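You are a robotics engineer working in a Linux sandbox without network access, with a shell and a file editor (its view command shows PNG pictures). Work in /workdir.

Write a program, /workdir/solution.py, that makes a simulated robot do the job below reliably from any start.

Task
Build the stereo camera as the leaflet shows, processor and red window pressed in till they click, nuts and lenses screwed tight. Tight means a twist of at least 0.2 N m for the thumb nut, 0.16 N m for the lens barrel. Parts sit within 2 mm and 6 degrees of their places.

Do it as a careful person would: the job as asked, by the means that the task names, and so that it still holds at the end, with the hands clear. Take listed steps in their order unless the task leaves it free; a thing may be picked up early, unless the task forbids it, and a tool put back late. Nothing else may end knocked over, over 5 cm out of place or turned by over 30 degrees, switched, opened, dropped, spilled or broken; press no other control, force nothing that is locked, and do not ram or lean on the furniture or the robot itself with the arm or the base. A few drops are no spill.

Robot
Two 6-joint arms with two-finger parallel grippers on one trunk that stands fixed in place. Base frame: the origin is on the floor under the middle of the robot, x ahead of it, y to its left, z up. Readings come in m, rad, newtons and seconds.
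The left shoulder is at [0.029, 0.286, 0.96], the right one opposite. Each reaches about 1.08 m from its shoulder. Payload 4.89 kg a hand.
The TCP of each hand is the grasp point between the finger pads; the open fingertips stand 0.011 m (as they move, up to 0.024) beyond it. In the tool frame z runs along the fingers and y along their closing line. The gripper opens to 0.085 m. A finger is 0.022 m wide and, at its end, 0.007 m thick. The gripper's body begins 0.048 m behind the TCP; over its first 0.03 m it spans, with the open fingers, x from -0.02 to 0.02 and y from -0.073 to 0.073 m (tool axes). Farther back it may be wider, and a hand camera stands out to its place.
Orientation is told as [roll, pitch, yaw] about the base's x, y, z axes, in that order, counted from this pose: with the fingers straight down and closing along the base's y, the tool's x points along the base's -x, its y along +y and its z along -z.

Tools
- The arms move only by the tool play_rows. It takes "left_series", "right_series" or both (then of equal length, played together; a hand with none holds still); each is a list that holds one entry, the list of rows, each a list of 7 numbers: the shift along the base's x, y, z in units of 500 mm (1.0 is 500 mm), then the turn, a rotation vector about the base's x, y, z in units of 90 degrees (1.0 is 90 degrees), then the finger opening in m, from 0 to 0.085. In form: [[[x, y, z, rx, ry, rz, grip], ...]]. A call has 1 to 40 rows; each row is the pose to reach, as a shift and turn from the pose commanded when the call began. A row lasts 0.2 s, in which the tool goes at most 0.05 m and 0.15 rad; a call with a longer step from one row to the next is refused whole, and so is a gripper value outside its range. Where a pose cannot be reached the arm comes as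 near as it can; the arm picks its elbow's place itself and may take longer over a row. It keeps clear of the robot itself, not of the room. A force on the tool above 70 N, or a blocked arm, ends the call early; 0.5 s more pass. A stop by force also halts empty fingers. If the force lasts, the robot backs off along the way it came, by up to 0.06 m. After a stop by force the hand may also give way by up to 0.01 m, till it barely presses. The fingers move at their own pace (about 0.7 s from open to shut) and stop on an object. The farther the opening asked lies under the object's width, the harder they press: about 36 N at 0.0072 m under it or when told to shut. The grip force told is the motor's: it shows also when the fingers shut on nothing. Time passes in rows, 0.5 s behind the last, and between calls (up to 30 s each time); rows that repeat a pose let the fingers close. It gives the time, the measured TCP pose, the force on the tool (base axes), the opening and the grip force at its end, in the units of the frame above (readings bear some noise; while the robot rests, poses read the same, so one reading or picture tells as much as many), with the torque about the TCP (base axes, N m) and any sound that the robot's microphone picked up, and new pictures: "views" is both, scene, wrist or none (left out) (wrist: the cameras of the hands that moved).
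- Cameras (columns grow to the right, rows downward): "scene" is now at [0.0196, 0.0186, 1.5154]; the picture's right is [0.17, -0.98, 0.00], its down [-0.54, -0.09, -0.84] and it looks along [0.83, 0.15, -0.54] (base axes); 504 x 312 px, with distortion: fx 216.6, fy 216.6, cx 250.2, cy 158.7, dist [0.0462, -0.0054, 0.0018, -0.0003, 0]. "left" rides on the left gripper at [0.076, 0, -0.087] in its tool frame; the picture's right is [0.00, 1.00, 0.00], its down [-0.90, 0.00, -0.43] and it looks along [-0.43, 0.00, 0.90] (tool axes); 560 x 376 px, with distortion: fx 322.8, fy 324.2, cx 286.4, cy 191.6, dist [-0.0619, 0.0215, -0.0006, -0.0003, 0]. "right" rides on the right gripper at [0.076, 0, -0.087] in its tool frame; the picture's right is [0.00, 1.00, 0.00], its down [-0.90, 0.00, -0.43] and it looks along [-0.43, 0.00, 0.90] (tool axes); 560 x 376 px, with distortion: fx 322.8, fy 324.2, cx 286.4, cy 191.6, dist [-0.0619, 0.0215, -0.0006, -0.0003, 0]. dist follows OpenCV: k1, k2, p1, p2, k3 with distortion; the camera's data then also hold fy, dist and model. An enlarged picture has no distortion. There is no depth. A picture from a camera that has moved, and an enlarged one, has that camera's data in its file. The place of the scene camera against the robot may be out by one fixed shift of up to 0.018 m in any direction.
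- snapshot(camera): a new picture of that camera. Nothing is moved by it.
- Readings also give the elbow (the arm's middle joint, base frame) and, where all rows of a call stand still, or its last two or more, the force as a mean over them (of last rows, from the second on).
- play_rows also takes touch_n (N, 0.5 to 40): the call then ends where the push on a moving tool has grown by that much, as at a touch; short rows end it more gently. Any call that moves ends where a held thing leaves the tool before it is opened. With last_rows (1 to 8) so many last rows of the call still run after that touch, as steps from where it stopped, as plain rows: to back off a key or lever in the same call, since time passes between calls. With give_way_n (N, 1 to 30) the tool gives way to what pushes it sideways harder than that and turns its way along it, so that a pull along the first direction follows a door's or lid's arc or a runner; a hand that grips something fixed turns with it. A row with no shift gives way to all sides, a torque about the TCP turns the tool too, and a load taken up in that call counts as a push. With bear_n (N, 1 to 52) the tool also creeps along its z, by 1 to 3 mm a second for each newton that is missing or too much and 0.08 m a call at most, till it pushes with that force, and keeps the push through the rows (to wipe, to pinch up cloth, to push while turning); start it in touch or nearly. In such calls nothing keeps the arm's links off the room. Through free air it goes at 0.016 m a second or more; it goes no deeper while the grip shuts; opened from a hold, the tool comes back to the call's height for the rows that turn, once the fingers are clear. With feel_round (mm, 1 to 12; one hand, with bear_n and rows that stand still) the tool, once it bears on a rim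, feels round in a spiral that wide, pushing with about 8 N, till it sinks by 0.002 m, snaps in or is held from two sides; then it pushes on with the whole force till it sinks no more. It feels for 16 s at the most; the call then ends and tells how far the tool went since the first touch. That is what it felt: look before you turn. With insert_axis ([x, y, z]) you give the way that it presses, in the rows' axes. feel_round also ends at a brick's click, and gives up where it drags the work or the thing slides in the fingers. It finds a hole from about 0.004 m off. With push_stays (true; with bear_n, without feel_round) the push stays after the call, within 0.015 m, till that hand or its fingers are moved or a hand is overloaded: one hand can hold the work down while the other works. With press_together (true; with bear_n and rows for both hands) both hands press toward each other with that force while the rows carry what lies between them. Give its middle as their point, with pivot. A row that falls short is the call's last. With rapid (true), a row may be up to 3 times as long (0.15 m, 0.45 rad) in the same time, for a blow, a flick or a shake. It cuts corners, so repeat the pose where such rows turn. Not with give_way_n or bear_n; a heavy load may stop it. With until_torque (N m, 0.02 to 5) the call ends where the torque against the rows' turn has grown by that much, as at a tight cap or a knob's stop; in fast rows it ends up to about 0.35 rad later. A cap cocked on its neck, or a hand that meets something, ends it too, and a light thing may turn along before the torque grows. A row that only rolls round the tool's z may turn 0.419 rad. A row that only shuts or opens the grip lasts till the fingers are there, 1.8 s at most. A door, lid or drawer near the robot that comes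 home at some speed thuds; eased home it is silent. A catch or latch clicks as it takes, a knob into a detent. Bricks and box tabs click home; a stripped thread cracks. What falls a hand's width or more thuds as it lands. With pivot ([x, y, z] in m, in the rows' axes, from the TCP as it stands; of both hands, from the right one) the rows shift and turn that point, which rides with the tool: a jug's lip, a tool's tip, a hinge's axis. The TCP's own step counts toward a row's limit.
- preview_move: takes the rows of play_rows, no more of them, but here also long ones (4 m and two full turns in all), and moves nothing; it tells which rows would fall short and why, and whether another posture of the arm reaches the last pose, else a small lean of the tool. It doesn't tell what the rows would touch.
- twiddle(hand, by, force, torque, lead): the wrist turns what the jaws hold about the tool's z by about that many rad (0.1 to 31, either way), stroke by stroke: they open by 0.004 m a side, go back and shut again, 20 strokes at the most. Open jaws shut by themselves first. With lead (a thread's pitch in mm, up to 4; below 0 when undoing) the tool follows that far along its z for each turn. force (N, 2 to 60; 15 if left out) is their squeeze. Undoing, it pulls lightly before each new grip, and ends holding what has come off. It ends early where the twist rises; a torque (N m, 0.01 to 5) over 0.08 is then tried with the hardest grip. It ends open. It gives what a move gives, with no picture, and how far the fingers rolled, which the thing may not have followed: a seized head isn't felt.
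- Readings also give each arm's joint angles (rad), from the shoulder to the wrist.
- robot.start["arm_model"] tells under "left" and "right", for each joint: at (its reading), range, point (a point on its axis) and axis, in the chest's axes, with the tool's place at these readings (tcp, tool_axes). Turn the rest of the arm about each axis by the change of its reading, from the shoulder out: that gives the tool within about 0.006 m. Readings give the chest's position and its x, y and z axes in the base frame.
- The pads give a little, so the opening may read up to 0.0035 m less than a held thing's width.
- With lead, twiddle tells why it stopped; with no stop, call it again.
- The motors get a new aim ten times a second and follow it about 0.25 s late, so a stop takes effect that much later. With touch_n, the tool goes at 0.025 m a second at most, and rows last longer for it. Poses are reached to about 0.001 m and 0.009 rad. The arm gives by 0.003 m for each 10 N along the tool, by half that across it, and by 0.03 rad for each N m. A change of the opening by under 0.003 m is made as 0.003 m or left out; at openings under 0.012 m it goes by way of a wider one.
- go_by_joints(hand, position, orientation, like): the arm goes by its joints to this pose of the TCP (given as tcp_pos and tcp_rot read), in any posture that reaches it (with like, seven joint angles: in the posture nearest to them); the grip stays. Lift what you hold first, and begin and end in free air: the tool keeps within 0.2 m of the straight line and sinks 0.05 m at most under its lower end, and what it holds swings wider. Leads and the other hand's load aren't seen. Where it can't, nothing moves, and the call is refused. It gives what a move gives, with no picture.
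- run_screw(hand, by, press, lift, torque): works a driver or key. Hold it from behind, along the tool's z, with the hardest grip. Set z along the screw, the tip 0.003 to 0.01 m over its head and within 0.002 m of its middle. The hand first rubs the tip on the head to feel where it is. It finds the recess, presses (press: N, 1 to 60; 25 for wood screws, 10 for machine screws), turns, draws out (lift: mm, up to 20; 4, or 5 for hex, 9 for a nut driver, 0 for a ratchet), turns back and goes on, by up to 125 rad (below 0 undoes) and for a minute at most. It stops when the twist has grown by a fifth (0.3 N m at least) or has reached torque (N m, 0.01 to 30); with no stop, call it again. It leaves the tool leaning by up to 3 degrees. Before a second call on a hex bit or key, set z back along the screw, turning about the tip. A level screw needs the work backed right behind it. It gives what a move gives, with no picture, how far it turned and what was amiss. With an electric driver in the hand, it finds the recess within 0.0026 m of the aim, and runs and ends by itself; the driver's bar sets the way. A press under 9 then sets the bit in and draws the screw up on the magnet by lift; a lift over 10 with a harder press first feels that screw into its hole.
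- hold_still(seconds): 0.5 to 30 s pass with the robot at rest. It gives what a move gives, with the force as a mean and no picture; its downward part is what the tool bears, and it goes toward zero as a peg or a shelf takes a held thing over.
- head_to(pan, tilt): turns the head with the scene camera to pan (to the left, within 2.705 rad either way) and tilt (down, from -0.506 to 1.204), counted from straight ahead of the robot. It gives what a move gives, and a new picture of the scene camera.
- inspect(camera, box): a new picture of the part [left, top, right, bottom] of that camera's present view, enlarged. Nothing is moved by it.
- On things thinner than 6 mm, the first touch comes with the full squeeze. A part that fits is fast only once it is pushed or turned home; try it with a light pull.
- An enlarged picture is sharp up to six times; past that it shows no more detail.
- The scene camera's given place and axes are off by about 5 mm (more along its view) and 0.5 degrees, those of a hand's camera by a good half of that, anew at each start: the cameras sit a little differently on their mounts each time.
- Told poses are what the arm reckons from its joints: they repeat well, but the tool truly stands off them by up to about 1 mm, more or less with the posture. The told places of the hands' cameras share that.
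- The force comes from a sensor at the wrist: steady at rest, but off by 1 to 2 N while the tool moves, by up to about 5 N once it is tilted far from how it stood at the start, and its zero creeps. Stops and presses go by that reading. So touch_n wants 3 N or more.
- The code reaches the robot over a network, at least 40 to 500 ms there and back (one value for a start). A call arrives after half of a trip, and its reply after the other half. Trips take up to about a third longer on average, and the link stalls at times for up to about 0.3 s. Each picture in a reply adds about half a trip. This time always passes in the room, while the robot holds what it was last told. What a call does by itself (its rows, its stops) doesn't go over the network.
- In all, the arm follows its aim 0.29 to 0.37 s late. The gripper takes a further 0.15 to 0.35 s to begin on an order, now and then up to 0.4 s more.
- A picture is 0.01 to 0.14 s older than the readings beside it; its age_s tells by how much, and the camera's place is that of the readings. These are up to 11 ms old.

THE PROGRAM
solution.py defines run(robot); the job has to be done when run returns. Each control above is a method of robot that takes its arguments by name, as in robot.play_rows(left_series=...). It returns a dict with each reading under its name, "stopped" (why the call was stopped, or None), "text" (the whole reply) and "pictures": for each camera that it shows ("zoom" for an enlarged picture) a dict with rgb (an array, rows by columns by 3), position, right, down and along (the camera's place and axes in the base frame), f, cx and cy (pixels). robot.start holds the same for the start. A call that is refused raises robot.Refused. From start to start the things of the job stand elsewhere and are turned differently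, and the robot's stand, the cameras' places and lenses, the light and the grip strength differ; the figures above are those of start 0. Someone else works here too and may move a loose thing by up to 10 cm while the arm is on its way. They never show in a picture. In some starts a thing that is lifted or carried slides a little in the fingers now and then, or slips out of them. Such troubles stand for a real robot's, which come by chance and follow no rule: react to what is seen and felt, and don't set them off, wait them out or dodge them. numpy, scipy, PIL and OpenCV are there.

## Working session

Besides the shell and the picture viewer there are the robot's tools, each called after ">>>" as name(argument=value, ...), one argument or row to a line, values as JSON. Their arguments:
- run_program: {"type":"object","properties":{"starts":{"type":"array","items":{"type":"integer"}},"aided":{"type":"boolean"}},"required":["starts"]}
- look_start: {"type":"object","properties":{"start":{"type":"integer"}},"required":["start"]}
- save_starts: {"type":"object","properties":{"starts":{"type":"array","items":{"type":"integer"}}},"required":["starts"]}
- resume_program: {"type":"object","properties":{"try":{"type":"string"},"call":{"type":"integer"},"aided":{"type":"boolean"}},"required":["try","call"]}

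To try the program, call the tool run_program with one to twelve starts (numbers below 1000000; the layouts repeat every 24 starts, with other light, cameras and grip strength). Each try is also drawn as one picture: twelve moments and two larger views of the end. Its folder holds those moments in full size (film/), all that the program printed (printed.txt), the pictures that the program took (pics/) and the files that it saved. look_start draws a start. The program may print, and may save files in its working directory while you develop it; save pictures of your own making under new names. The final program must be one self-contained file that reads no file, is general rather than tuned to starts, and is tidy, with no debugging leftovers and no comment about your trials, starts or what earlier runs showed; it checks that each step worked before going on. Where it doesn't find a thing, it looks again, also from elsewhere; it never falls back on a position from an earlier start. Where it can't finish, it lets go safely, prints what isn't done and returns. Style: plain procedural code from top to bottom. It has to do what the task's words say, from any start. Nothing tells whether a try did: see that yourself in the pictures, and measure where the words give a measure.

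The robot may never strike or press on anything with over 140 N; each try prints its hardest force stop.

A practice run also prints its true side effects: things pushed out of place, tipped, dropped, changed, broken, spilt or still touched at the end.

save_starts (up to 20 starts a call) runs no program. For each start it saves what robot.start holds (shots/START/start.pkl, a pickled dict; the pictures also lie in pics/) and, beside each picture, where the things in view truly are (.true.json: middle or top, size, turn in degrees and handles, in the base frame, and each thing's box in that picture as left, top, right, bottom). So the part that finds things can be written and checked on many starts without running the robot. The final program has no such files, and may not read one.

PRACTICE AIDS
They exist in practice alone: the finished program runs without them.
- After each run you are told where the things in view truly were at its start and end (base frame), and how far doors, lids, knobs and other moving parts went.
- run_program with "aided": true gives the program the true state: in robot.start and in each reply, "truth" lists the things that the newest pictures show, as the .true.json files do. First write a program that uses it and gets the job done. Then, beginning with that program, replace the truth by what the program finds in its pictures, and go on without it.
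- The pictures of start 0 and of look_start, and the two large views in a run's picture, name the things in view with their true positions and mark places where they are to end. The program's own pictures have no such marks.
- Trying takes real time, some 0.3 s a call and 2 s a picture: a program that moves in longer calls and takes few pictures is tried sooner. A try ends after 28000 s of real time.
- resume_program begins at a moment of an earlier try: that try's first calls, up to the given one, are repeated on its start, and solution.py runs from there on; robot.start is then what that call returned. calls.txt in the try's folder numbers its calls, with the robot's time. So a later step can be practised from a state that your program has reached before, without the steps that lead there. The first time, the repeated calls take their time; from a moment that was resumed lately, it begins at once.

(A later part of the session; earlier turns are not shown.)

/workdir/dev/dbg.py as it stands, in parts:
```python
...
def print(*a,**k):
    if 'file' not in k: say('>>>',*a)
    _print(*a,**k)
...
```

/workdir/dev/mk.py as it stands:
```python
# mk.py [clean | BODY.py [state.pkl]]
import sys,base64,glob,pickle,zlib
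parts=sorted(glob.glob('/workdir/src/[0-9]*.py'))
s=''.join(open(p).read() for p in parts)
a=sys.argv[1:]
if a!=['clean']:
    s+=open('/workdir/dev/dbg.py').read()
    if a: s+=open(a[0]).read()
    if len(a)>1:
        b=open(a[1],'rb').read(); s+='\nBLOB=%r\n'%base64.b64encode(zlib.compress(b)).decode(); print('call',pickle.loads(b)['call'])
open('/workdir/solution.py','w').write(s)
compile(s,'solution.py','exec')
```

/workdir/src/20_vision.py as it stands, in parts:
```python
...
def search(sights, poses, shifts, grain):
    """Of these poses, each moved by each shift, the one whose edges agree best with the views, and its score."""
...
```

View /workdir/pics/m1.png

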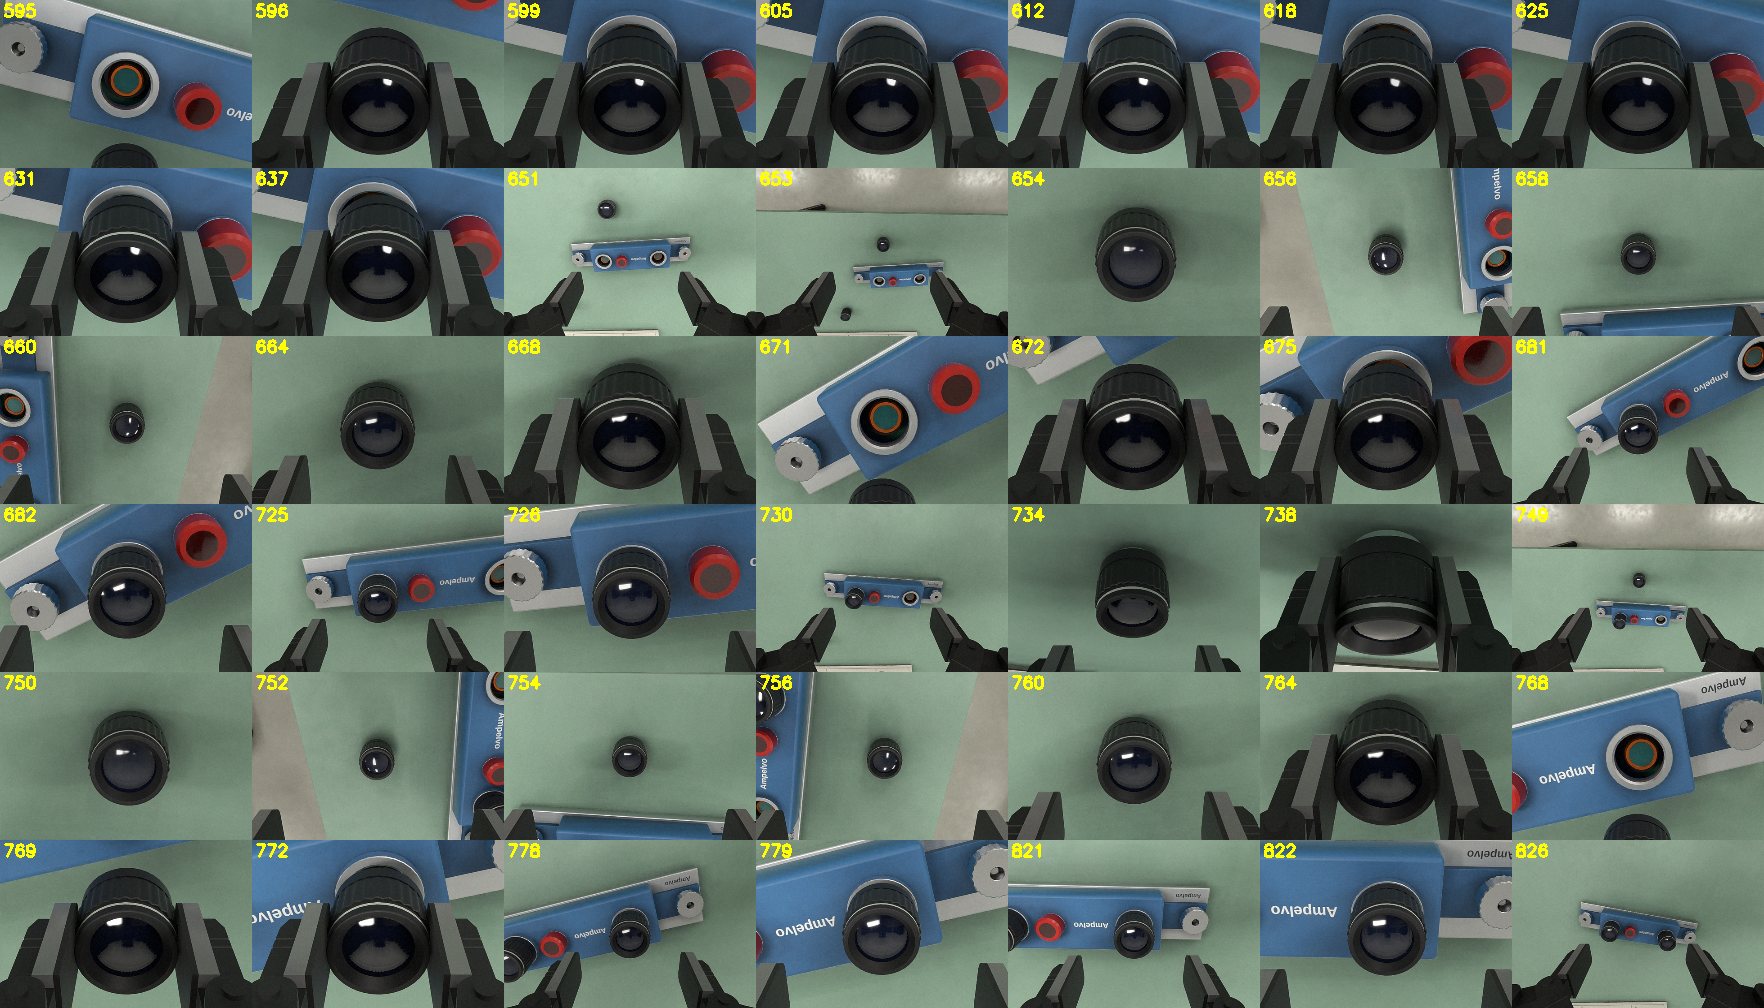

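View /workdir/runs/062_start206/film.png

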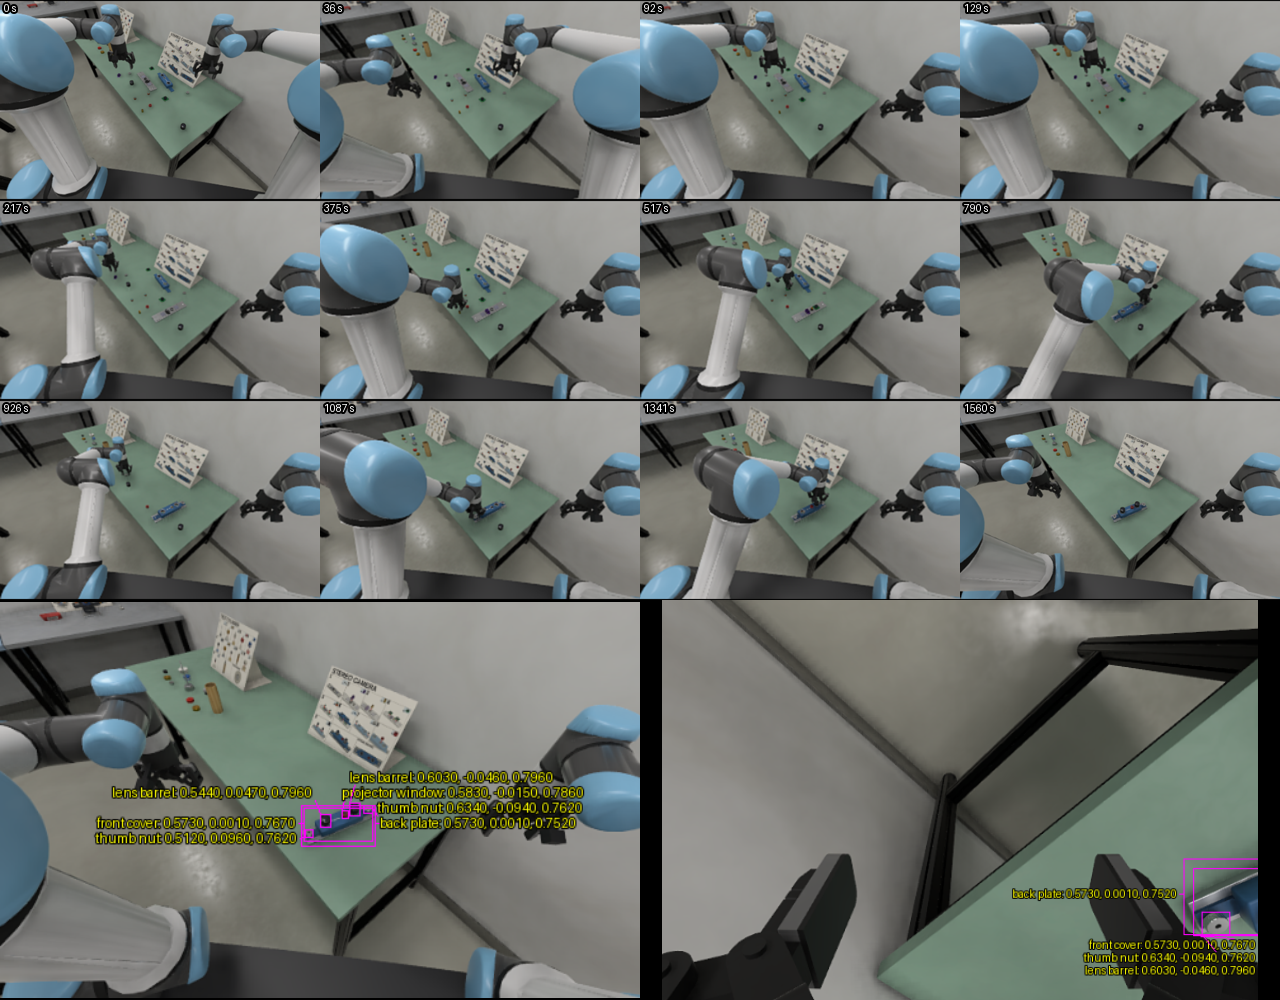

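```bash
cd /workdir && python3 dev/mk.py && wc -l solution.py
```

```text
1891 solution.py
```

>>> run_program(
  starts=[205,214,215,216,217,218,219,220,221,222,223,224],
)

```text
start 205: the program ran to its end; ended at 1368 s after 729 calls; force stops 0; side effects: none; picture: runs/063_start205/film.png
truly, at the start (base frame, m): back plate middle [0.814, 0.065, 0.752], turned -86.0 degrees; sensor board middle [0.795, 0.325, 0.747], turned -179.0 degrees; filter cell middle [0.763, 0.422, 0.747], turned 75.0 degrees; sensor board middle [0.707, -0.21, 0.747], turned -63.0 degrees; filter cell middle [0.81, -0.131, 0.747], turned 50.0 degrees; dot projector middle [0.927, -0.261, 0.752], turned -89.0 degrees; front cover middle [0.916, 0.139, 0.757], turned -83.0 degrees; processor module middle [0.711, 0.105, 0.749], turned 108.0 degrees; thumb nut middle [0.759, 0.247, 0.747], turned -145.0 degrees; thumb nut middle [0.887, -0.046, 0.747], turned 20.0 degrees; projector window middle [0.992, -0.18, 0.748], turned 108.0 degrees; lens barrel middle [0.976, -0.101, 0.756], turned 164.0 degrees; lens barrel middle [0.866, -0.279, 0.756], turned -127.0 degrees
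truly, at the end (base frame, m): back plate middle [0.814, 0.066, 0.752], turned -86.0 degrees; front cover middle [0.815, 0.066, 0.767], turned -86.0 degrees; thumb nut middle [0.822, -0.047, 0.762], turned 135.0 degrees; thumb nut middle [0.807, 0.178, 0.762], turned -39.0 degrees; projector window middle [0.816, 0.048, 0.786], turned 174.0 degrees; lens barrel middle [0.811, 0.12, 0.796], turned 174.0 degrees; lens barrel middle [0.818, 0.011, 0.796], turned -103.0 degrees
Setback: the processor is not where it was
Setback: the front cover slipped out of the fingers
Setback: the thumb nut slipped out of the fingers
The stereo camera is built.

start 214: the program ran to its end; ended at 1560 s after 749 calls; force stops 0; side effects: none; picture: runs/063_start214/film.png
truly, at the start (base frame, m): back plate middle [0.795, 0.005, 0.752], turned -89.0 degrees; sensor board middle [0.74, 0.362, 0.747], turned 25.0 degrees; filter cell middle [0.733, 0.19, 0.747], turned 138.0 degrees; sensor board middle [0.891, -0.144, 0.747], turned 77.0 degrees; filter cell middle [0.647, 0.181, 0.747], turned 82.0 degrees; dot projector middle [0.885, -0.201, 0.752], turned -161.0 degrees; front cover middle [0.899, 0.062, 0.757], turned 86.0 degrees; processor module middle [0.822, 0.35, 0.749], turned -28.0 degrees; thumb nut middle [1.004, 0.087, 0.747], turned 22.0 degrees; projector window middle [0.833, -0.359, 0.748], turned -168.0 degrees; lens barrel middle [0.724, 0.092, 0.756], turned -35.0 degrees; lens barrel middle [0.698, -0.132, 0.756], turned -149.0 degrees
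truly, at the end (base frame, m): back plate middle [0.799, 0.005, 0.752], turned -94.0 degrees; front cover middle [0.799, 0.006, 0.767], turned -94.0 degrees; thumb nut middle [0.806, 0.118, 0.762], turned -95.0 degrees; thumb nut middle [0.791, -0.108, 0.762], turned 83.0 degrees; projector window middle [0.798, -0.012, 0.786], turned -96.0 degrees; lens barrel middle [0.803, 0.06, 0.796], turned -32.0 degrees; lens barrel middle [0.796, -0.049, 0.796], turned -147.0 degrees; wooden sleeve middle [0.815, 0.645, 0.808], turned -90.0 degrees
Setback: the sensor board has slid in the fingers
Setback: the sensor board slipped out of the fingers
Setback: the thumb nut slipped out of the fingers
Setback: the thumb nut slipped out of the fingers
Setback: the thumb nut has slid in the fingers
The stereo camera is built.

start 215: the program ran to its end; ended at 1365 s after 716 calls; force stops 0; side effects: none; picture: runs/063_start215/film.png
truly, at the start (base frame, m): back plate middle [0.847, 0.175, 0.752], turned -107.0 degrees; sensor board middle [0.653, 0.348, 0.747], turned 108.0 degrees; filter cell middle [0.682, 0.217, 0.747], turned 73.0 degrees; sensor board middle [0.686, -0.003, 0.747], turned -52.0 degrees; filter cell middle [0.883, -0.125, 0.747], turned 129.0 degrees; dot projector middle [0.626, -0.053, 0.752], turned -143.0 degrees; front cover middle [0.96, 0.078, 0.757], turned -89.0 degrees; processor module middle [0.955, 0.246, 0.749], turned -67.0 degrees; thumb nut middle [0.968, 0.356, 0.747], turned 62.0 degrees; thumb nut middle [0.635, 0.211, 0.747], turned -68.0 degrees; projector window middle [0.686, 0.079, 0.748], turned 30.0 degrees; lens barrel middle [0.736, 0.415, 0.756], turned -144.0 degrees; lens barrel middle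 [0.932, -0.112, 0.756], turned 89.0 degrees
truly, at the end (base frame, m): back plate middle [0.847, 0.176, 0.752], turned -109.0 degrees; front cover middle [0.848, 0.176, 0.767], turned -109.0 degrees; thumb nut middle [0.884, 0.283, 0.762], turned 87.0 degrees; thumb nut middle [0.81, 0.069, 0.762], turned -92.0 degrees; projector window middle [0.842, 0.159, 0.786], turned 101.0 degrees; lens barrel middle [0.829, 0.124, 0.796], turned -157.0 degrees; lens barrel middle [0.866, 0.228, 0.796], turned 106.0 degrees
Setback: the filter cell has slid in the fingers
Setback: the filter cell has slid in the fingers
The stereo camera is built.

start 216: the program ran to its end; ended at 1297 s after 705 calls; force stops 0; side effects: none; picture: runs/063_start216/film.png
truly, at the start (base frame, m): back plate middle [0.843, 0.052, 0.752], turned -71.0 degrees; sensor board middle [0.708, 0.435, 0.747], turned 56.0 degrees; filter cell middle [0.609, 0.216, 0.747], turned 58.0 degrees; sensor board middle [0.803, -0.385, 0.747], turned -24.0 degrees; filter cell middle [0.737, -0.379, 0.747], turned -157.0 degrees; dot projector middle [0.911, -0.151, 0.752], turned -105.0 degrees; front cover middle [0.698, 0.088, 0.757], turned -102.0 degrees; processor module middle [0.805, 0.389, 0.749], turned 160.0 degrees; thumb nut middle [0.827, 0.305, 0.747], turned 25.0 degrees; thumb nut middle [0.701, -0.217, 0.747], turned -169.0 degrees; projector window middle [0.774, -0.156, 0.748], turned 9.0 degrees; lens barrel middle [0.919, 0.301, 0.756], turned -31.0 degrees; lens barrel middle [0.984, -0.024, 0.756], turned 130.0 degrees
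truly, at the end (base frame, m): back plate middle [0.822, 0.079, 0.752], turned -86.0 degrees; front cover middle [0.822, 0.079, 0.767], turned -87.0 degrees; thumb nut middle [0.815, 0.192, 0.762], turned 8.0 degrees; thumb nut middle [0.829, -0.033, 0.762], turned -140.0 degrees; projector window middle [0.823, 0.061, 0.786], turned 71.0 degrees; lens barrel middle [0.826, 0.024, 0.796], turned -23.0 degrees; lens barrel middle [0.819, 0.134, 0.796], turned 152.0 degrees
The stereo camera is built.

start 217: the program ran to its end; ended at 1175 s after 654 calls; force stops 0; side effects: none; picture: runs/063_start217/film.png
truly, at the start (base frame, m): back plate middle [0.824, 0.114, 0.752], turned -92.0 degrees; sensor board middle [0.69, 0.43, 0.747], turned 9.0 degrees; filter cell middle [0.729, 0.194, 0.747], turned 159.0 degrees; sensor board middle [0.851, -0.348, 0.747], turned 51.0 degrees; filter cell middle [0.951, 0.18, 0.747], turned -95.0 degrees; dot projector middle [0.786, -0.075, 0.752], turned -148.0 degrees; front cover middle [0.987, -0.105, 0.757], turned 82.0 degrees; processor module middle [0.879, 0.302, 0.749], turned -22.0 degrees; thumb nut middle [1.026, 0.198, 0.747], turned -89.0 degrees; thumb nut middle [0.738, -0.195, 0.747], turned -108.0 degrees; projector window middle [0.711, -0.121, 0.748], turned -135.0 degrees; lens barrel middle [0.837, 0.474, 0.756], turned -33.0 degrees; lens barrel middle [0.706, 0.07, 0.756], turned 74.0 degrees
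truly, at the end (base frame, m): back plate middle [0.824, 0.113, 0.752], turned -94.0 degrees; front cover middle [0.825, 0.113, 0.767], turned -94.0 degrees; thumb nut middle [0.833, 0.226, 0.762], turned -110.0 degrees; thumb nut middle [0.816, 0.001, 0.762], turned -90.0 degrees; projector window middle [0.823, 0.095, 0.786], turned 177.0 degrees; lens barrel middle [0.829, 0.168, 0.796], turned -45.0 degrees; lens barrel middle [0.821, 0.058, 0.796], turned 76.0 degrees
The stereo camera is built.

start 218: the program ran to its end; ended at 1340 s after 620 calls; force stops 0; side effects: none; picture: runs/063_start218/film.png
truly, at the start (base frame, m): back plate middle [0.776, 0.258, 0.752], turned 79.0 degrees; sensor board middle [0.678, 0.325, 0.747], turned 118.0 degrees; filter cell middle [0.707, 0.445, 0.747], turned 59.0 degrees; sensor board middle [0.647, -0.24, 0.747], turned 7.0 degrees; filter cell middle [0.654, 0.175, 0.747], turned -49.0 degrees; dot projector middle [0.726, -0.173, 0.752], turned -31.0 degrees; front cover middle [0.911, 0.097, 0.757], turned 88.0 degrees; processor module middle [0.857, 0.429, 0.749], turned -100.0 degrees; thumb nut middle [0.911, 0.327, 0.747], turned 56.0 degrees; thumb nut middle [0.762, -0.217, 0.747], turned 82.0 degrees; projector window middle [0.711, -0.001, 0.748], turned -56.0 degrees; lens barrel middle [0.92, 0.434, 0.756], turned -161.0 degrees; lens barrel middle [0.647, 0.048, 0.756], turned -138.0 degrees
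truly, at the end (base frame, m): back plate middle [0.782, 0.255, 0.752], turned 84.0 degrees; front cover middle [0.782, 0.255, 0.767], turned 84.0 degrees; thumb nut middle [0.794, 0.367, 0.762], turned 91.0 degrees; thumb nut middle [0.77, 0.142, 0.762], turned 103.0 degrees; projector window middle [0.784, 0.273, 0.786], turned 30.0 degrees; lens barrel middle [0.776, 0.201, 0.796], turned -175.0 degrees; lens barrel middle [0.788, 0.31, 0.796], turned -108.0 degrees
Setback: the dot projector slipped out of the fingers
The stereo camera is built.

start 219: the program ran to its end; ended at 1238 s after 665 calls; force stops 0; side effects: none; picture: runs/063_start219/film.png
truly, at the start (base frame, m): back plate middle [0.795, 0.145, 0.752], turned -90.0 degrees; sensor board middle [0.677, 0.44, 0.747], turned 17.0 degrees; filter cell middle [0.989, 0.306, 0.747], turned -62.0 degrees; sensor board middle [0.691, 0.167, 0.747], turned 3.0 degrees; filter cell middle [0.711, 0.027, 0.747], turned -72.0 degrees; dot projector middle [0.765, -0.109, 0.752], turned -92.0 degrees; front cover middle [0.949, 0.121, 0.757], turned 91.0 degrees; processor module middle [0.859, 0.23, 0.749], turned -12.0 degrees; thumb nut middle [0.763, 0.432, 0.747], turned -146.0 degrees; thumb nut middle [0.679, 0.088, 0.747], turned -37.0 degrees; projector window middle [0.877, -0.073, 0.748], turned -173.0 degrees; lens barrel middle [0.747, 0.506, 0.756], turned 140.0 degrees; lens barrel middle [0.771, -0.179, 0.756], turned 130.0 degrees
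truly, at the end (base frame, m): back plate middle [0.802, 0.145, 0.752], turned -96.0 degrees; front cover middle [0.802, 0.144, 0.767], turned -96.0 degrees; thumb nut middle [0.814, 0.257, 0.762], turned 173.0 degrees; thumb nut middle [0.79, 0.032, 0.762], turned -112.0 degrees; projector window middle [0.8, 0.126, 0.786], turned 135.0 degrees; lens barrel middle [0.796, 0.089, 0.796], turned 110.0 degrees; lens barrel middle [0.808, 0.199, 0.796], turned 161.0 degrees
The stereo camera is built.

start 220: the program ran to its end; ended at 1810 s after 793 calls; force stops 0; side effects: none; picture: runs/063_start220/film.png
truly, at the start (base frame, m): back plate middle [0.798, 0.115, 0.752], turned -96.0 degrees; sensor board middle [0.689, 0.239, 0.747], turned 164.0 degrees; filter cell middle [0.724, 0.182, 0.747], turned 113.0 degrees; sensor board middle [0.658, -0.148, 0.747], turned -152.0 degrees; filter cell middle [0.892, -0.192, 0.747], turned -105.0 degrees; dot projector middle [0.617, 0.036, 0.752], turned -36.0 degrees; front cover middle [0.918, 0.263, 0.757], turned 77.0 degrees; processor module middle [0.632, 0.467, 0.749], turned 15.0 degrees; thumb nut middle [0.737, 0.302, 0.747], turned 31.0 degrees; thumb nut middle [0.737, -0.152, 0.747], turned -162.0 degrees; projector window middle [0.784, -0.104, 0.748], turned 137.0 degrees; lens barrel middle [0.798, 0.307, 0.756], turned 54.0 degrees; lens barrel middle [0.922, 0.011, 0.756], turned 143.0 degrees
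truly, at the end (base frame, m): back plate middle [0.789, 0.117, 0.752], turned -99.0 degrees; front cover middle [0.79, 0.116, 0.767], turned -99.0 degrees; thumb nut middle [0.807, 0.229, 0.762], turned 5.0 degrees; thumb nut middle [0.772, 0.005, 0.762], turned -149.0 degrees; projector window middle [0.787, 0.099, 0.786], turned 83.0 degrees; lens barrel middle [0.781, 0.062, 0.796], turned 36.0 degrees; lens barrel middle [0.798, 0.171, 0.796], turned -145.0 degrees
Setback: the dot projector slipped out of the fingers
Setback: the front cover has slid in the fingers
Setback: the front cover slipped out of the fingers
Setback: the front cover slipped out of the fingers
Setback: the front cover slipped out of the fingers
Setback: the lens barrel slipped out of the fingers
Setback: the lens barrel slipped out of the fingers
The stereo camera is built.

start 221: the program ran to its end; ended at 1205 s after 638 calls; force stops 0; side effects: none; picture: runs/063_start221/film.png
truly, at the start (base frame, m): back plate middle [0.819, 0.032, 0.752], turned 104.0 degrees; sensor board middle [0.775, 0.216, 0.747], turned -73.0 degrees; filter cell middle [0.716, 0.177, 0.747], turned -149.0 degrees; sensor board middle [0.661, 0.078, 0.747], turned -149.0 degrees; filter cell middle [0.698, -0.11, 0.747], turned -167.0 degrees; dot projector middle [0.705, -0.238, 0.752], turned -163.0 degrees; front cover middle [0.951, 0.183, 0.757], turned -102.0 degrees; processor module middle [0.659, 0.164, 0.749], turned 31.0 degrees; thumb nut middle [0.647, 0.236, 0.747], turned -47.0 degrees; thumb nut middle [0.801, -0.259, 0.747], turned -161.0 degrees; projector window middle [0.653, -0.035, 0.748], turned 174.0 degrees; lens barrel middle [0.83, 0.372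, 0.756], turned 98.0 degrees; lens barrel middle [0.837, -0.169, 0.756], turned -30.0 degrees
truly, at the end (base frame, m): back plate middle [0.82, 0.033, 0.752], turned 104.0 degrees; filter cell middle [0.834, -0.02, 0.768], turned -169.0 degrees; front cover middle [0.82, 0.034, 0.767], turned 104.0 degrees; thumb nut middle [0.793, 0.143, 0.762], turned -117.0 degrees; thumb nut middle [0.847, -0.077, 0.762], turned -163.0 degrees; projector window middle [0.815, 0.051, 0.786], turned 143.0 degrees; lens barrel middle [0.807, 0.087, 0.796], turned 82.0 degrees; lens barrel middle [0.833, -0.02, 0.796], turned -22.0 degrees; wooden sleeve middle [0.815, 0.645, 0.808], turned -90.0 degrees
Setback: the lens barrel is not where it was
The stereo camera is built.

start 222: the program ran to its end; ended at 1225 s after 648 calls; force stops 0; side effects: none; picture: runs/063_start222/film.png
truly, at the start (base frame, m): back plate middle [0.783, 0.018, 0.752], turned -88.0 degrees; sensor board middle [0.651, 0.041, 0.747], turned 81.0 degrees; filter cell middle [0.679, -0.034, 0.747], turned 136.0 degrees; sensor board middle [0.905, -0.155, 0.747], turned -176.0 degrees; filter cell middle [0.64, -0.336, 0.747], turned -24.0 degrees; dot projector middle [0.902, -0.247, 0.752], turned 156.0 degrees; front cover middle [0.924, 0.094, 0.757], turned 102.0 degrees; processor module middle [0.661, 0.202, 0.749], turned 20.0 degrees; thumb nut middle [0.783, 0.342, 0.747], turned 54.0 degrees; thumb nut middle [0.683, -0.247, 0.747], turned 68.0 degrees; projector window middle [0.651, -0.156, 0.748], turned 137.0 degrees; lens barrel middle [0.916, 0.267, 0.756], turned -84.0 degrees; lens barrel middle [0.748, -0.192, 0.756], turned -23.0 degrees
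truly, at the end (base frame, m): back plate middle [0.777, 0.016, 0.752], turned -84.0 degrees; front cover middle [0.777, 0.015, 0.767], turned -84.0 degrees; thumb nut middle [0.765, 0.128, 0.762], turned 44.0 degrees; thumb nut middle [0.789, -0.097, 0.762], turned 38.0 degrees; projector window middle [0.779, -0.003, 0.786], turned -156.0 degrees; lens barrel middle [0.772, 0.07, 0.796], turned -87.0 degrees; lens barrel middle [0.783, -0.039, 0.796], turned -15.0 degrees
Setback: the thumb nut is not where it was
The stereo camera is built.

start 223: the program ran to its end; ended at 1611 s after 744 calls; force stops 0; side effects: none; picture: runs/063_start223/film.png
truly, at the start (base frame, m): back plate middle [0.728, 0.208, 0.752], turned -179.0 degrees; sensor board middle [0.738, 0.369, 0.747], turned -111.0 degrees; filter cell middle [0.74, 0.109, 0.747], turned 162.0 degrees; sensor board middle [0.698, -0.272, 0.747], turned 66.0 degrees; filter cell middle [0.646, 0.06, 0.747], turned -109.0 degrees; dot projector middle [0.713, -0.116, 0.752], turned -82.0 degrees; front cover middle [0.915, 0.145, 0.757], turned -90.0 degrees; processor module middle [0.864, 0.31, 0.749], turned 118.0 degrees; thumb nut middle [0.79, 0.045, 0.747], turned 95.0 degrees; thumb nut middle [0.853, 0.099, 0.747], turned -170.0 degrees; projector window middle [0.781, -0.162, 0.748], turned 100.0 degrees; lens barrel middle [1.018, 0.104, 0.756], turned 47.0 degrees; lens barrel middle [0.926, -0.053, 0.756], turned -30.0 degrees
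truly, at the end (base frame, m): back plate middle [0.724, 0.21, 0.752], turned 175.0 degrees; front cover middle [0.725, 0.21, 0.767], turned 175.0 degrees; thumb nut middle [0.612, 0.22, 0.762], turned 50.0 degrees; thumb nut middle [0.837, 0.2, 0.762], turned 169.0 degrees; projector window middle [0.707, 0.211, 0.786], turned 94.0 degrees; lens barrel middle [0.67, 0.214, 0.796], turned 124.0 degrees; lens barrel middle [0.779, 0.205, 0.796], turned -4.0 degrees
Setback: the processor has slid in the fingers
Setback: the lens barrel slipped out of the fingers
Setback: the lens barrel slipped out of the fingers
Setback: the lens barrel slipped out of the fingers
The stereo camera is built.

start 224: the program ran to its end; ended at 1186 s after 601 calls; force stops 0; side effects: none; picture: runs/063_start224/film.png
truly, at the start (base frame, m): back plate middle [0.792, 0.059, 0.752], turned 88.0 degrees; sensor board middle [0.796, 0.304, 0.747], turned 91.0 degrees; filter cell middle [0.782, 0.248, 0.747], turned -80.0 degrees; sensor board middle [0.712, 0.049, 0.747], turned -76.0 degrees; filter cell middle [0.932, -0.123, 0.747], turned 160.0 degrees; dot projector middle [0.761, -0.114, 0.752], turned -24.0 degrees; front cover middle [0.965, 0.091, 0.757], turned -69.0 degrees; processor module middle [0.897, 0.279, 0.749], turned 116.0 degrees; thumb nut middle [0.86, 0.164, 0.747], turned 69.0 degrees; thumb nut middle [0.873, -0.124, 0.747], turned -145.0 degrees; projector window middle [0.817, -0.293, 0.748], turned 47.0 degrees; lens barrel middle [0.77, 0.415, 0.756], turned 31.0 degrees; lens barrel middle [0.714, -0.063, 0.756], turned 150.0 degrees
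truly, at the end (base frame, m): back plate middle [0.793, 0.057, 0.752], turned 66.0 degrees; filter cell middle [0.77, 0.007, 0.768], turned 137.0 degrees; front cover middle [0.793, 0.056, 0.767], turned 66.0 degrees; thumb nut middle [0.839, 0.16, 0.762], turned 26.0 degrees; thumb nut middle [0.747, -0.046, 0.762], turned -142.0 degrees; projector window middle [0.8, 0.073, 0.786], turned 98.0 degrees; lens barrel middle [0.815, 0.107, 0.796], turned -20.0 degrees; lens barrel middle [0.77, 0.006, 0.796], turned 153.0 degrees
Setback: the sensor board is not where it was
The stereo camera is built.
```

```bash
cd /workdir; python3 dev/margins.py 063 | cut -c1-200; awk '/=== step 6/,/=== step 7/' runs/063_start220/trace.txt | grep -v "truth\|look_around" | cut -c1-190 | head -70
```

```text
063_start205 l00 r00 found 13 | low proc0:proc.05#13 | off  | stuck {'lens10': 2} | press {} | strokes [8, 7, 5, 5]
063_start214 l00 r99 found 13 | low  | off  | stuck {} | press {} | strokes [7, 7, 5, 5]
063_start215 l98 r98 found 13 | low  | off  | stuck {'boar2': 1} | press {} | strokes [7, 7, 5, 5]
063_start216 l00 r00 found 13 | low  | off  | stuck {'boar3': 1} | press {} | strokes [7, 8, 5, 5]
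063_start217 l97 r00 found 13 | low  | off  | stuck {} | press {} | strokes [7, 7, 5, 5]
063_start218 l97 r99 found 13 | low  | off  | stuck {} | press {} | strokes [7, 7, 5, 5]
063_start219 l94 l00 r00 found 13 | low  | off  | stuck {'cove6': 1} | press {} | strokes [7, 7, 5, 5]
063_start220 l99 r00 found 13 | low cove6:cove.33#66 | off  | stuck {'proj1': 1} | press {} | strokes [7, 7, 5, 5]
063_start221 l00 r97 found 13 | low lens11:lens.05#105 | off  | stuck {} | press {} | strokes [7, 7, 5, 5]
063_start222 l98 r96 r00 found 13 | low nut7:nut.06#65 | off  | stuck {} | press {} | strokes [7, 7, 5, 5]
063_start223 l99 r98 found 13 | low  | off  | stuck {'filt4': 1} | press {} | strokes [8, 7, 5, 5]
063_start224 l98 r00 found 13 | low boar2:boar.05#31 | off  | stuck {} | press {} | strokes [7, 7, 5, 5]
[ 409 c240] === step 6 cover 0
[ 409 c240] pick ('left', 'cover', array([918.43, 264.13]), 'lean 0.00', 'posture', array([53.34, -0.03,  1.38]))
[ 417 c244]    see 63 cover share 0.97 n 383 d [ 0.4  -0.6   0.46] [ 0.   -0.03 -0.06] at [919.1  264.4  740.46]
[ 423 c248]    see 64 cover share 0.95 n 251 d [ 0.03 -0.08  0.13] [ 0.05  0.02 -0.02] at [919.18 264.41 740.58]
[ 423 c248]    route [[919, 264], [880, 500], [680, 460], [640, 180], [714, 81]]
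[ 443 c254]    see 65 plate share 1.00 n 81 d [-0.16  0.31  0.2 ] [ 0.17 -0.04 -0.02] at [799.31 116.74 740.2 ]
[ 443 c255]    see 66 cover share 0.33 n 240 d [-2.06  1.29 -0.37] [ 0.17 -0.41  0.62] at [715.98  82.34 793.01]
[ 443 c255] >>> Setback: the front cover has slid in the fingers
[ 443 c255] take_stock 
[ 443 c255] set_down ('left', array([680., 100.]), '-97')
[ 451 c258]       left {'touch_n': 4} p [680.1 100.3 772.3] F [0.3 0.1 1.2] T [ 0.15  0.05 -0.01] gap 54.1/42 row 7 (left hand): the force on the tool changed by as much as was as  load [  2
[ 451 c258] let_go p [680.1 100.3 772.3] F [0.3 0.1 1.2] T [ 0.15  0.05 -0.01] gap 54.1/42 row 7 (left hand): the force on the tool changed by as much as was as  load [  29.97 -116.48    6.4
[ 453 c259] forget cover [680.17 100.12 746.28]
[ 462 c264]    see 67 plate share 0.98 n 211 d [ 0.16 -0.53  0.16] [ 0.07 -0.03  0.09] at [798.77 116.64 740.16]
[ 465 c267]   blob 68 [684.  99.] 252 -> cover [680.32  99.92] -97 [('cover', 1.0), ('cover', 0.83), ('plate', 0.14)]
[ 465 c267] forget cover [680.32  99.92 740.23]
[ 482 c273]   make_out 69 cover [680. 100.] 34s *(0.94 t0 [680. 100. 757.])
[ 482 c273] === step 6 cover 0
[ 482 c273] pick ('left', 'cover', array([680.47, 100.32]), 'lean 0.00', 'posture', array([168.08,  -0.28,  -1.41]))
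[ 520 c276]    see 72 cover share 0.94 n 386 d [ 0.37 -0.13  0.32] [-0.01 -0.01 -0.05] at [680.3   99.97 740.32]
[ 528 c280]    see 73 cover share 0.94 n 251 d [-0.13  0.04  0.3 ] [-0.02  0.07  0.09] at [680.36 100.1  740.63]
[ 530 c281]       left {} p [680.3 100.1 813.2] F [ 0.1  0.4 -0.6] T [-0.07  0.01 -0.02] gap 22.7/2 row 6 (left hand): the held thing left the tool; the commanded pose i  load [  29.57 -115.
[ 530 c281] let_go p [680.3 100.1 813.2] F [ 0.1  0.4 -0.6] T [-0.07  0.01 -0.02] gap 22.7/2 row 6 (left hand): the held thing left the tool; the commanded pose i  load [  29.57 -115.88   47
[ 532 c282] forget cover [680.26 100.18 787.62]
[ 532 c282] >>> Setback: the front cover slipped out of the fingers
[ 532 c282] take_stock 
[ 540 c286]    see 74 plate share 1.00 n 211 d [-0.32 -0.5   0.1 ] [ 0.08 -0.03 -0.11] at [798.3  117.01 740.1 ]
[ 543 c289]   blob 75 [689.  98.] 252 -> cover [685.35  98.99] -98 [('cover', 0.99), ('cover', 0.83), ('plate', 0.13)]
[ 543 c289] forget cover [685.35  98.99 740.18]
[ 559 c295]   make_out 76 cover [680. 100.] 35s *(0.98 t0 [686. 100. 757.])
[ 559 c295] === step 6 cover 0
[ 559 c295] pick ('left', 'cover', array([686.02,  99.6 ]), 'lean 0.00', 'posture', array([168.08,  -0.28,  -1.42]))
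[ 598 c298]    see 79 cover share 0.94 n 386 d [-0.1  -0.28  0.17] [ 0.01  0.03 -0.04] at [685.75  99.74 740.17]
[ 604 c302]    see 80 cover share 0.95 n 249 d [0.23 0.2  0.22] [-0.05  0.06 -0.09] at [685.92  99.48 740.39]
[ 607 c303]       left {} p [685.5  99.8 812.7] F [ 0.2  0.7 -0.6] T [-0.1   0.02 -0.03] gap 39.7/1 row 7 (left hand): the held thing left the tool; the commanded pose i  load [  29.95 -110.
[ 607 c303] let_go p [685.5  99.8 812.7] F [ 0.2  0.7 -0.6] T [-0.1   0.02 -0.03] gap 39.7/1 row 7 (left hand): the held thing left the tool; the commanded pose i  load [  29.95 -110.19   46
[ 610 c304] forget cover [685.37  99.77 786.49]
[ 610 c304] >>> Setback: the front cover slipped out of the fingers
[ 610 c304] take_stock 
[ 617 c308]    see 81 plate share 0.98 n 211 d [ 0.33 -0.21  0.06] [ 0.09 -0.08  0.12] at [798.06 116.71 740.06]
[ 620 c311]   blob 82 [689.  99.] 252 -> cover [685.6   99.52] -97 [('cover', 0.99), ('cover', 0.82), ('plate', 0.15)]
[ 620 c311] forget cover [685.6   99.52 740.18]
[ 637 c317]   make_out 83 cover [685. 100.] 35s *(0.95 t0 [686.  99. 757.])
[ 637 c317] === step 6 cover 0
[ 637 c317] pick ('left', 'cover', array([686.25,  99.4 ]), 'lean 0.00', 'posture', array([168.08,  -0.28,  -1.42]))
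[ 676 c320]    see 86 cover share 0.94 n 386 d [-0.03 -0.02  0.39] [ 0.01 -0.05 -0.04] at [686.24  99.43 740.39]
[ 682 c324]    see 87 cover share 0.94 n 251 d [ 0.2  -0.21  0.12] [-0.03  0.09 -0.02] at [686.    99.26 740.51]
[ 685 c325]       left {} p [686.1 100.  813.2] F [ 0.1  1.  -0.7] T [-0.15  0.03 -0.04] gap 43.2/1 row 7 (left hand): the held thing left the tool; the commanded pose i  load [  29.38 -109.
[ 685 c325] let_go p [686.1 100.  813.2] F [ 0.1  1.  -0.7] T [-0.15  0.03 -0.04] gap 43.2/1 row 7 (left hand): the held thing left the tool; the commanded pose i  load [  29.38 -109.5    47
[ 688 c326] forget cover [685.9   99.76 787.01]
[ 688 c326] >>> Setback: the front cover slipped out of the fingers
[ 688 c326] take_stock 
[ 695 c330]    see 88 plate share 0.97 n 211 d [-0.34  0.66  0.16] [ 0.06 -0.02 -0.01] at [798.75 116.98 740.16]
[ 698 c333]   blob 89 [686. 101.] 252 -> cover [682.84 101.73] -97 [('cover', 0.98), ('cover', 0.82), ('plate', 0.14)]
[ 698 c333] forget cover [682.84 101.73 740.12]
[ 714 c339]   make_out 90 cover [686. 100.] 29s *(0.97 t0 [683. 102. 757.])
[ 714 c339] === step 6 cover 0
[ 714 c339] pick ('left', 'cover', array([683.23, 101.49]), 'lean 0.00', 'posture', array([168.08,  -0.28,  -1.42]))
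[ 753 c342]    see 93 cover share 0.95 n 386 d [ 0.13 -0.62  0.2 ] [-0.02 -0.   -0.03] at [682.6  101.44 740.2 ]
[ 760 c346]    see 94 cover share 0.95 n 249 d [ 0.05 -0.38  0.33] [-0.03  0.05  0.1 ] at [682.22 101.43 740.53]
[ 765 c349]    see 95 plate share 1.00 n 80 d [0.06 0.46 0.16] [ 0.14 -0.03  0.04] at [799.2  116.87 740.16]
[ 765 c350]    see 96 cover share 0.95 n 249 d [-0.15  0.02  0.11] [ 0.02  0.09 -0.01] at [714.31  81.57 793.14]
[ 771 c353]    see 97 cover share 0.94 n 249 d [ 0.04 -0.04 -0.02] [-0.1  -0.02  0.01] at [798.96 116.53 777.82]
[ 771 c353]    settle 0 [-0.42 -0.18  0.18] [0.11 0.11 0.25] -> [-0.42 -0.18  0.18] [0.11 0.11 0.25]
[ 778 c354]       left {'touch_n': 4} p [799.1 116.7 776.7] F [-0.1  1.4  1.1] T [-0.15  0.06 -0.01] gap 54.1/41 row 26 (left hand): the force on the tool changed by as much as was a  load [
[ 778 c354]    landed cover [-0.02 -0.22 27.38] [0.23 0.12 0.25]
[ 778 c354] let_go p [799.1 116.7 776.7] F [-0.1  1.4  1.1] T [-0.15  0.06 -0.01] gap 54.1/41 row 26 (left hand): the force on the tool changed by as much as was a  load [-0.03 -0.27 10.46]
[ 780 c355] confirm ('cover', 10)
[ 784 c358]    see 98 cover share 0.95 n 366 d [ 0.15 -0.2   0.21] [-0.17  0.06 -0.22] at [798.97 116.75 750.37]
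[ 784 c358] === step 7 nut 113
```

```bash
cd /workdir && awk '/=== step 10/,/=== step 11/' runs/063_start205/trace.txt | grep -v "truth\|look_around\|until_torque" | cut -c1-260 | head -40; grep -h "landed lens" runs/06[013]_*/trace.txt runs/059*/trace.txt | awk '{print}' | sed 's/.*landed lens//' | tr -d '[]' | awk '{print $3}' | sort -n | awk '{a[NR]=$1} END{print a[1],a[int(NR*.05)],a[int(NR/2)],a[int(NR*.95)],a[NR],NR}'; grep -n "landed" dev/dbg.py
```

```text
[1022 c552] === step 10 lens 55
[1022 c552] pick ('right', 'lens', array([ 867.25, -278.28]), 'lean 0.00', 'posture', array([105.75,   0.01,  -0.01]))
[1030 c556]    see 112 lens share 0.97 n 108 d [-0.34 -0.59  0.54] [-0.03 -0.01  0.  ] at [ 866.91 -278.87  740.54]
[1036 c560]    see 113 lens share 0.96 n 108 d [-0.06  0.14  0.35] [ 0.03 -0.09 -0.  ] at [ 866.85 -278.73  740.88]
[1036 c560]    route [[867, -279], [880, -180], [852, 24]]
[1045 c564]    see 114 cover share 0.98 n 164 d [0.84 0.25 0.25] [ 0.09 -0.24 -0.14] at [815.01  65.88 750.25]
[1045 c565]    see 115 lens share 0.98 n 108 d [-0.18  0.03  0.38] [ 0.06 -0.12 -0.  ] at [851.31  23.8  806.27]
[1050 c568]    see 116 lens share 0.90 n 108 d [-0.16  0.01  0.17] [0.01 0.08 0.  ] at [819.1   11.05 787.64]
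[1051 c569]    settle 1 [ 0.18  0.04 -0.13] [ 0.17 -0.12 -0.64] -> [0.18 0.04 0.07] [ 0.23 -0.11 -0.06]
[1053 c570]       right {'touch_n': 4} p [819.6  11.3 823.5] F [-0.8  0.   1. ] T [ 0.03 -0.09  0.05] gap 32.4/32 row 7 (right hand): the force on the tool changed by as much as was a  load [55.15 -0.3  43.45] roll -0.00
[1053 c570]    landed lens [ 0.31 -0.02  3.57] [ 0.11 -0.23 -0.06]
[1056 c571]       right {'bear_n': 5} p [819.6  11.3 823.5] F [-1.3 -0.4  4.7] T [ 0.02 -0.05  0.06] gap 32.4/31   load [55.15 -0.3  43.45] roll -0.00
[1060 c575]    see 117 lens share 0.88 n 108 d [ 0.   -0.02  0.06] [-0.02 -0.15 -0.  ] at [819.82  11.   787.  ]
[1061 c576]    settle 1 [-0.12 -0.14  0.5 ] [ 0.23 -0.12 -0.64] -> [-0.12 -0.14 -0.7 ] [ 0.17 -0.17 -0.12]
[1063 c577]       right {'touch_n': 4} p [820.2  11.5 823.5] F [-0.2  0.6  0.4] T [-0.07 -0.03  0.03] gap 32.4/32 row 8 (right hand): the force on the tool changed by as much as was a  load [55.06  0.29 43.51] roll 0.00
[1063 c577]    landed lens [0.04 0.02 3.5 ] [ 0.17 -0.17 -0.12]
[1066 c578]       right {'bear_n': 5} p [820.2  11.5 823.5] F [-1.5 -0.2  5.5] T [-0.05  0.01  0.04] gap 32.4/32   load [55.06  0.29 43.51] roll 0.00
[1070 c582]    see 118 lens share 0.90 n 108 d [-0.18  0.01 -0.01] [ 0.01 -0.01  0.  ] at [819.73  11.19 787.49]
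[1071 c583]    settle 1 [-0.62 -0.13  0.01] [ 0.17 -0.12 -0.69] -> [0.57 0.1  0.41] [ 0.23 -0.11 -0.18]
[1073 c584]       right {'touch_n': 4} p [819.3  11.1 823.3] F [-0.8  0.   1.4] T [-0.01 -0.1   0.02] gap 32.4/31 row 7 (right hand): the force on the tool changed by as much as was a  load [55.46 -0.8  43.31] roll -0.01
[1073 c584]    landed lens [ 0.68 -0.19  3.71] [ 0.23 -0.17 -0.18]
[1073 c584] let_go p [819.3  11.1 823.3] F [-0.8  0.   1.4] T [-0.01 -0.1   0.02] gap 32.4/31 row 7 (right hand): the force on the tool changed by as much as was a  load [55.46 -0.8  43.31]
[1075 c585] confirm ('lens', 42.5)
[1078 c588]    see 119 cover share 0.90 n 192 d [-0.38 -0.39  0.49] [0.1  0.25 0.19] at [814.59  66.23 750.49]
[1078 c589]    see 120 lens share 0.98 n 108 d [-0.26 -0.19  0.43] [-0.24  0.1  -0.  ] at [818.94  11.   783.18]
[1154 c618] STROKE lens 0.1 True []
[1162 c624] STROKE lens 0.18 True []
[1171 c630] STROKE lens 0.28 True []
[1171 c630] confirm ('lens', 38.5)
[1175 c633]    see 121 cover share 0.97 n 175 d [1.29 0.11 0.42] [-0.02  0.29  0.63] at [815.64  66.61 750.42]
[1175 c634]    see 122 lens share 0.75 n 108 d [-0.26 -0.42  0.43] [-0.28  0.22 -0.  ] at [819.65  11.14 779.07]
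[1182 c638]    see 123 cover share 0.97 n 227 d [ 0.61 -0.32  0.03] [ 0.06  0.03 -0.28] at [815.38  65.98 750.03]
[1182 c638] === step 11 lens -55
3.5 4.29 5.29 5.71 5.94 98
144:        b=twist(inv(bench['goal'])@tool(hand)); say('   landed',hands[hand]['load']['kind'],b[:3],np.degrees(b[3:]))
```

```bash
cd /workdir && sed -n 135,150p dev/dbg.py | cut -c1-260; grep -n "load" dev/dbg.py | cut -c1-330 | head; cat > /tmp/land.py <<'E'
import glob,re,numpy as np
SEAT={'plate':0,'cover':10,'board':12}
out={}
for r in sorted(glob.glob('runs/05[6-9]_*')+glob.glob('runs/06[013]_*')):
    L=open(r+'/trace.txt').read().splitlines(); kind=None; drift=None; n=0; work=0
    for i,l in enumerate(L):
        m=re.search(r"pick \('(\w+)', '(\w+)'",l)
        if m: kind=m[2]; n=0; drift=0
        m=re.search(r'see (\d+) (\w+) share ([\d.]+) n (\d+) d \[(.*?)\] \[(.*?)\] at \[(.*?)\]',l)
        if m and kind:
            d=np.array(m[5].split(),float); at=np.array(m[7].split(),float)
            if m[2]==kind:
                n+=1
                if n<=2: drift=at[2]-740
                else: drift+=d[2]
            elif m[2] in SEAT: work=at[2]-740-SEAT[m[2]]
        if 'let_go p' in l and i+1<len(L) and 'confirm' in L[i+1]:
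            m=re.search(r'load \[(.*?)\]',l)
            if m:
                z=float(m[1].split()[2]); out.setdefault(kind,[]).append((z+work,z+work-drift,z,drift,work))
np.set_printoptions(precision=2,suppress=True,linewidth=200)
for k,v in out.items():
    v=np.array(v); print(k,len(v))
    for j,nm in enumerate(('height_of','undrifted','rel work','drift')): print('   %-10s'%nm,np.percentile(v[:,j],[0,2,25,50,75,98,100]),'sd %.2f'%v[:,j].std())
E
python3 /tmp/land.py
```

```text
    return r
_settle=settle
def settle(hand,goal):
    bench['goal']=goal; c=CALLS[0]; a=twist(inv(goal)@tool(hand)); _settle(hand,goal); b=twist(inv(goal)@tool(hand))
    if hands[hand]['load']: say('   settle',CALLS[0]-c,a[:3],np.degrees(a[3:]),'->',b[:3],np.degrees(b[3:]))
_move=move
def move(hand,goal,pace=45,**o):
    r=_move(hand,goal,pace,**o)
    if pace==1.2 and hands[hand]['load']:
        b=twist(inv(bench['goal'])@tool(hand)); say('   landed',hands[hand]['load']['kind'],b[:3],np.degrees(b[3:]))
    return r
_spin=spin
def spin(hand,start,end,pace,lead=0,**o):
    z=tool(hand)[2,3],aim(hand)[2,3]; r=_spin(hand,start,end,pace,lead,**o)
    if 'ZLOG' in globals(): say('   spin z %.1f aim %.1f start %.1f -> %.1f aim %.1f'%(*z,start[2,3],tool(hand)[2,3],aim(hand)[2,3]),o)
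    return r
38:    r=bench['readings']; load=hands[hand]['load']
39:    return 'p %s F %s T %s gap %.1f/%.0f %s %s %s'%(tool(hand)[:3,3],reading(hand,'wrist_force'),reading(hand,'ft_torque'),gap_of(hand),reading(hand,'finger_force'),(r['stopped'] or '')[:80].replace('stopped in ','').replace('the force on the tool changed by as much as was asked','touch'),r['text'].partition('heard:')[2][:40]
104:    s=pickle.loads(zlib.decompress(base64.b64decode(blob))); bench.update(s['bench'],robot=robot,readings=robot.start); things[:]=s['things']; hands.update(s['hands']); CALLS[0]=s['call']
139:    if hands[hand]['load']: say('   settle',CALLS[0]-c,a[:3],np.degrees(a[3:]),'->',b[:3],np.degrees(b[3:]))
143:    if pace==1.2 and hands[hand]['load']:
144:        b=twist(inv(bench['goal'])@tool(hand)); say('   landed',hands[hand]['load']['kind'],b[:3],np.degrees(b[3:]))
processor 72
   height_of  [13.51 13.74 14.04 14.2  14.38 15.02 15.19] sd 0.30
   undrifted  [12.92 13.12 13.49 13.62 13.85 14.47 14.83] sd 0.34
   rel work   [13.16 13.45 13.85 14.07 14.34 14.83 15.43] sd 0.39
   drift      [-0.09  0.15  0.42  0.58  0.7   0.9   0.93] sd 0.20
projector 72
   height_of  [ 9.67  9.71  9.91 10.04 10.22 10.6  10.67] sd 0.23
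   undrifted  [ 9.67  9.68  9.83  9.93 10.12 10.36 10.41] sd 0.19
   rel work   [ 9.42  9.43  9.71  9.84  9.95 10.18 10.23] sd 0.19
   drift      [-0.35 -0.1   0.03  0.1   0.2   0.48  0.59] sd 0.14
board 144
   height_of  [11.46 11.69 12.09 12.23 12.45 13.07 14.04] sd 0.36
   undrifted  [11.45 11.62 11.87 12.   12.15 12.63 13.83] sd 0.29
   rel work   [11.54 11.63 12.01 12.16 12.33 12.89 13.88] sd 0.31
   drift      [-0.64 -0.37  0.03  0.21  0.47  1.08  1.36] sd 0.34
filter 144
   height_of  [20.43 20.5  20.92 21.03 21.25 21.68 21.95] sd 0.26
   undrifted  [20.5  20.6  20.89 20.99 21.1  21.3  21.41] sd 0.17
   rel work   [20.62 20.71 20.91 21.01 21.13 21.4  21.47] sd 0.17
   drift      [-0.57 -0.27 -0.02  0.11  0.23  0.5   0.55] sd 0.20
cover 72
   height_of  [ 9.16  9.24  9.81 10.03 10.21 11.   11.13] sd 0.40
   undrifted  [ 9.7   9.7   9.98 10.07 10.2  10.53 10.7 ] sd 0.19
   rel work   [ 9.25  9.28  9.71  9.95 10.11 10.75 10.96] sd 0.34
   drift      [-0.94 -0.82 -0.3  -0.04  0.16  0.71  0.92] sd 0.37
nut 143
   height_of  [19.8  19.98 20.41 20.59 20.74 21.08 21.71] sd 0.29
   undrifted  [19.84 19.96 20.45 20.69 20.91 21.38 22.05] sd 0.36
   rel work   [19.51 19.65 20.2  20.52 20.69 21.05 21.39] sd 0.37
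   drift      [-0.57 -0.42 -0.21 -0.11 -0.03  0.2   0.33] sd 0.15
window 71
   height_of  [39.42 39.45 39.7  39.96 40.29 40.69 40.85] sd 0.33
   undrifted  [39.07 39.18 39.6  39.9  40.31 41.01 41.13] sd 0.47
   rel work   [39.09 39.17 39.5  39.73 40.16 40.65 40.81] sd 0.39
   drift      [-0.91 -0.47 -0.17 -0.02  0.23  0.79  1.26] sd 0.35
lens 142
   height_of  [41.62 41.74 42.03 42.24 42.42 42.83 43.56] sd 0.30
   undrifted  [41.76 41.9  42.2  42.32 42.43 42.69 43.09] sd 0.19
   rel work   [41.85 41.99 42.18 42.37 42.52 42.88 43.31] sd 0.24
   drift      [-1.13 -0.65 -0.3  -0.11  0.17  0.61  1.48] sd 0.36
```

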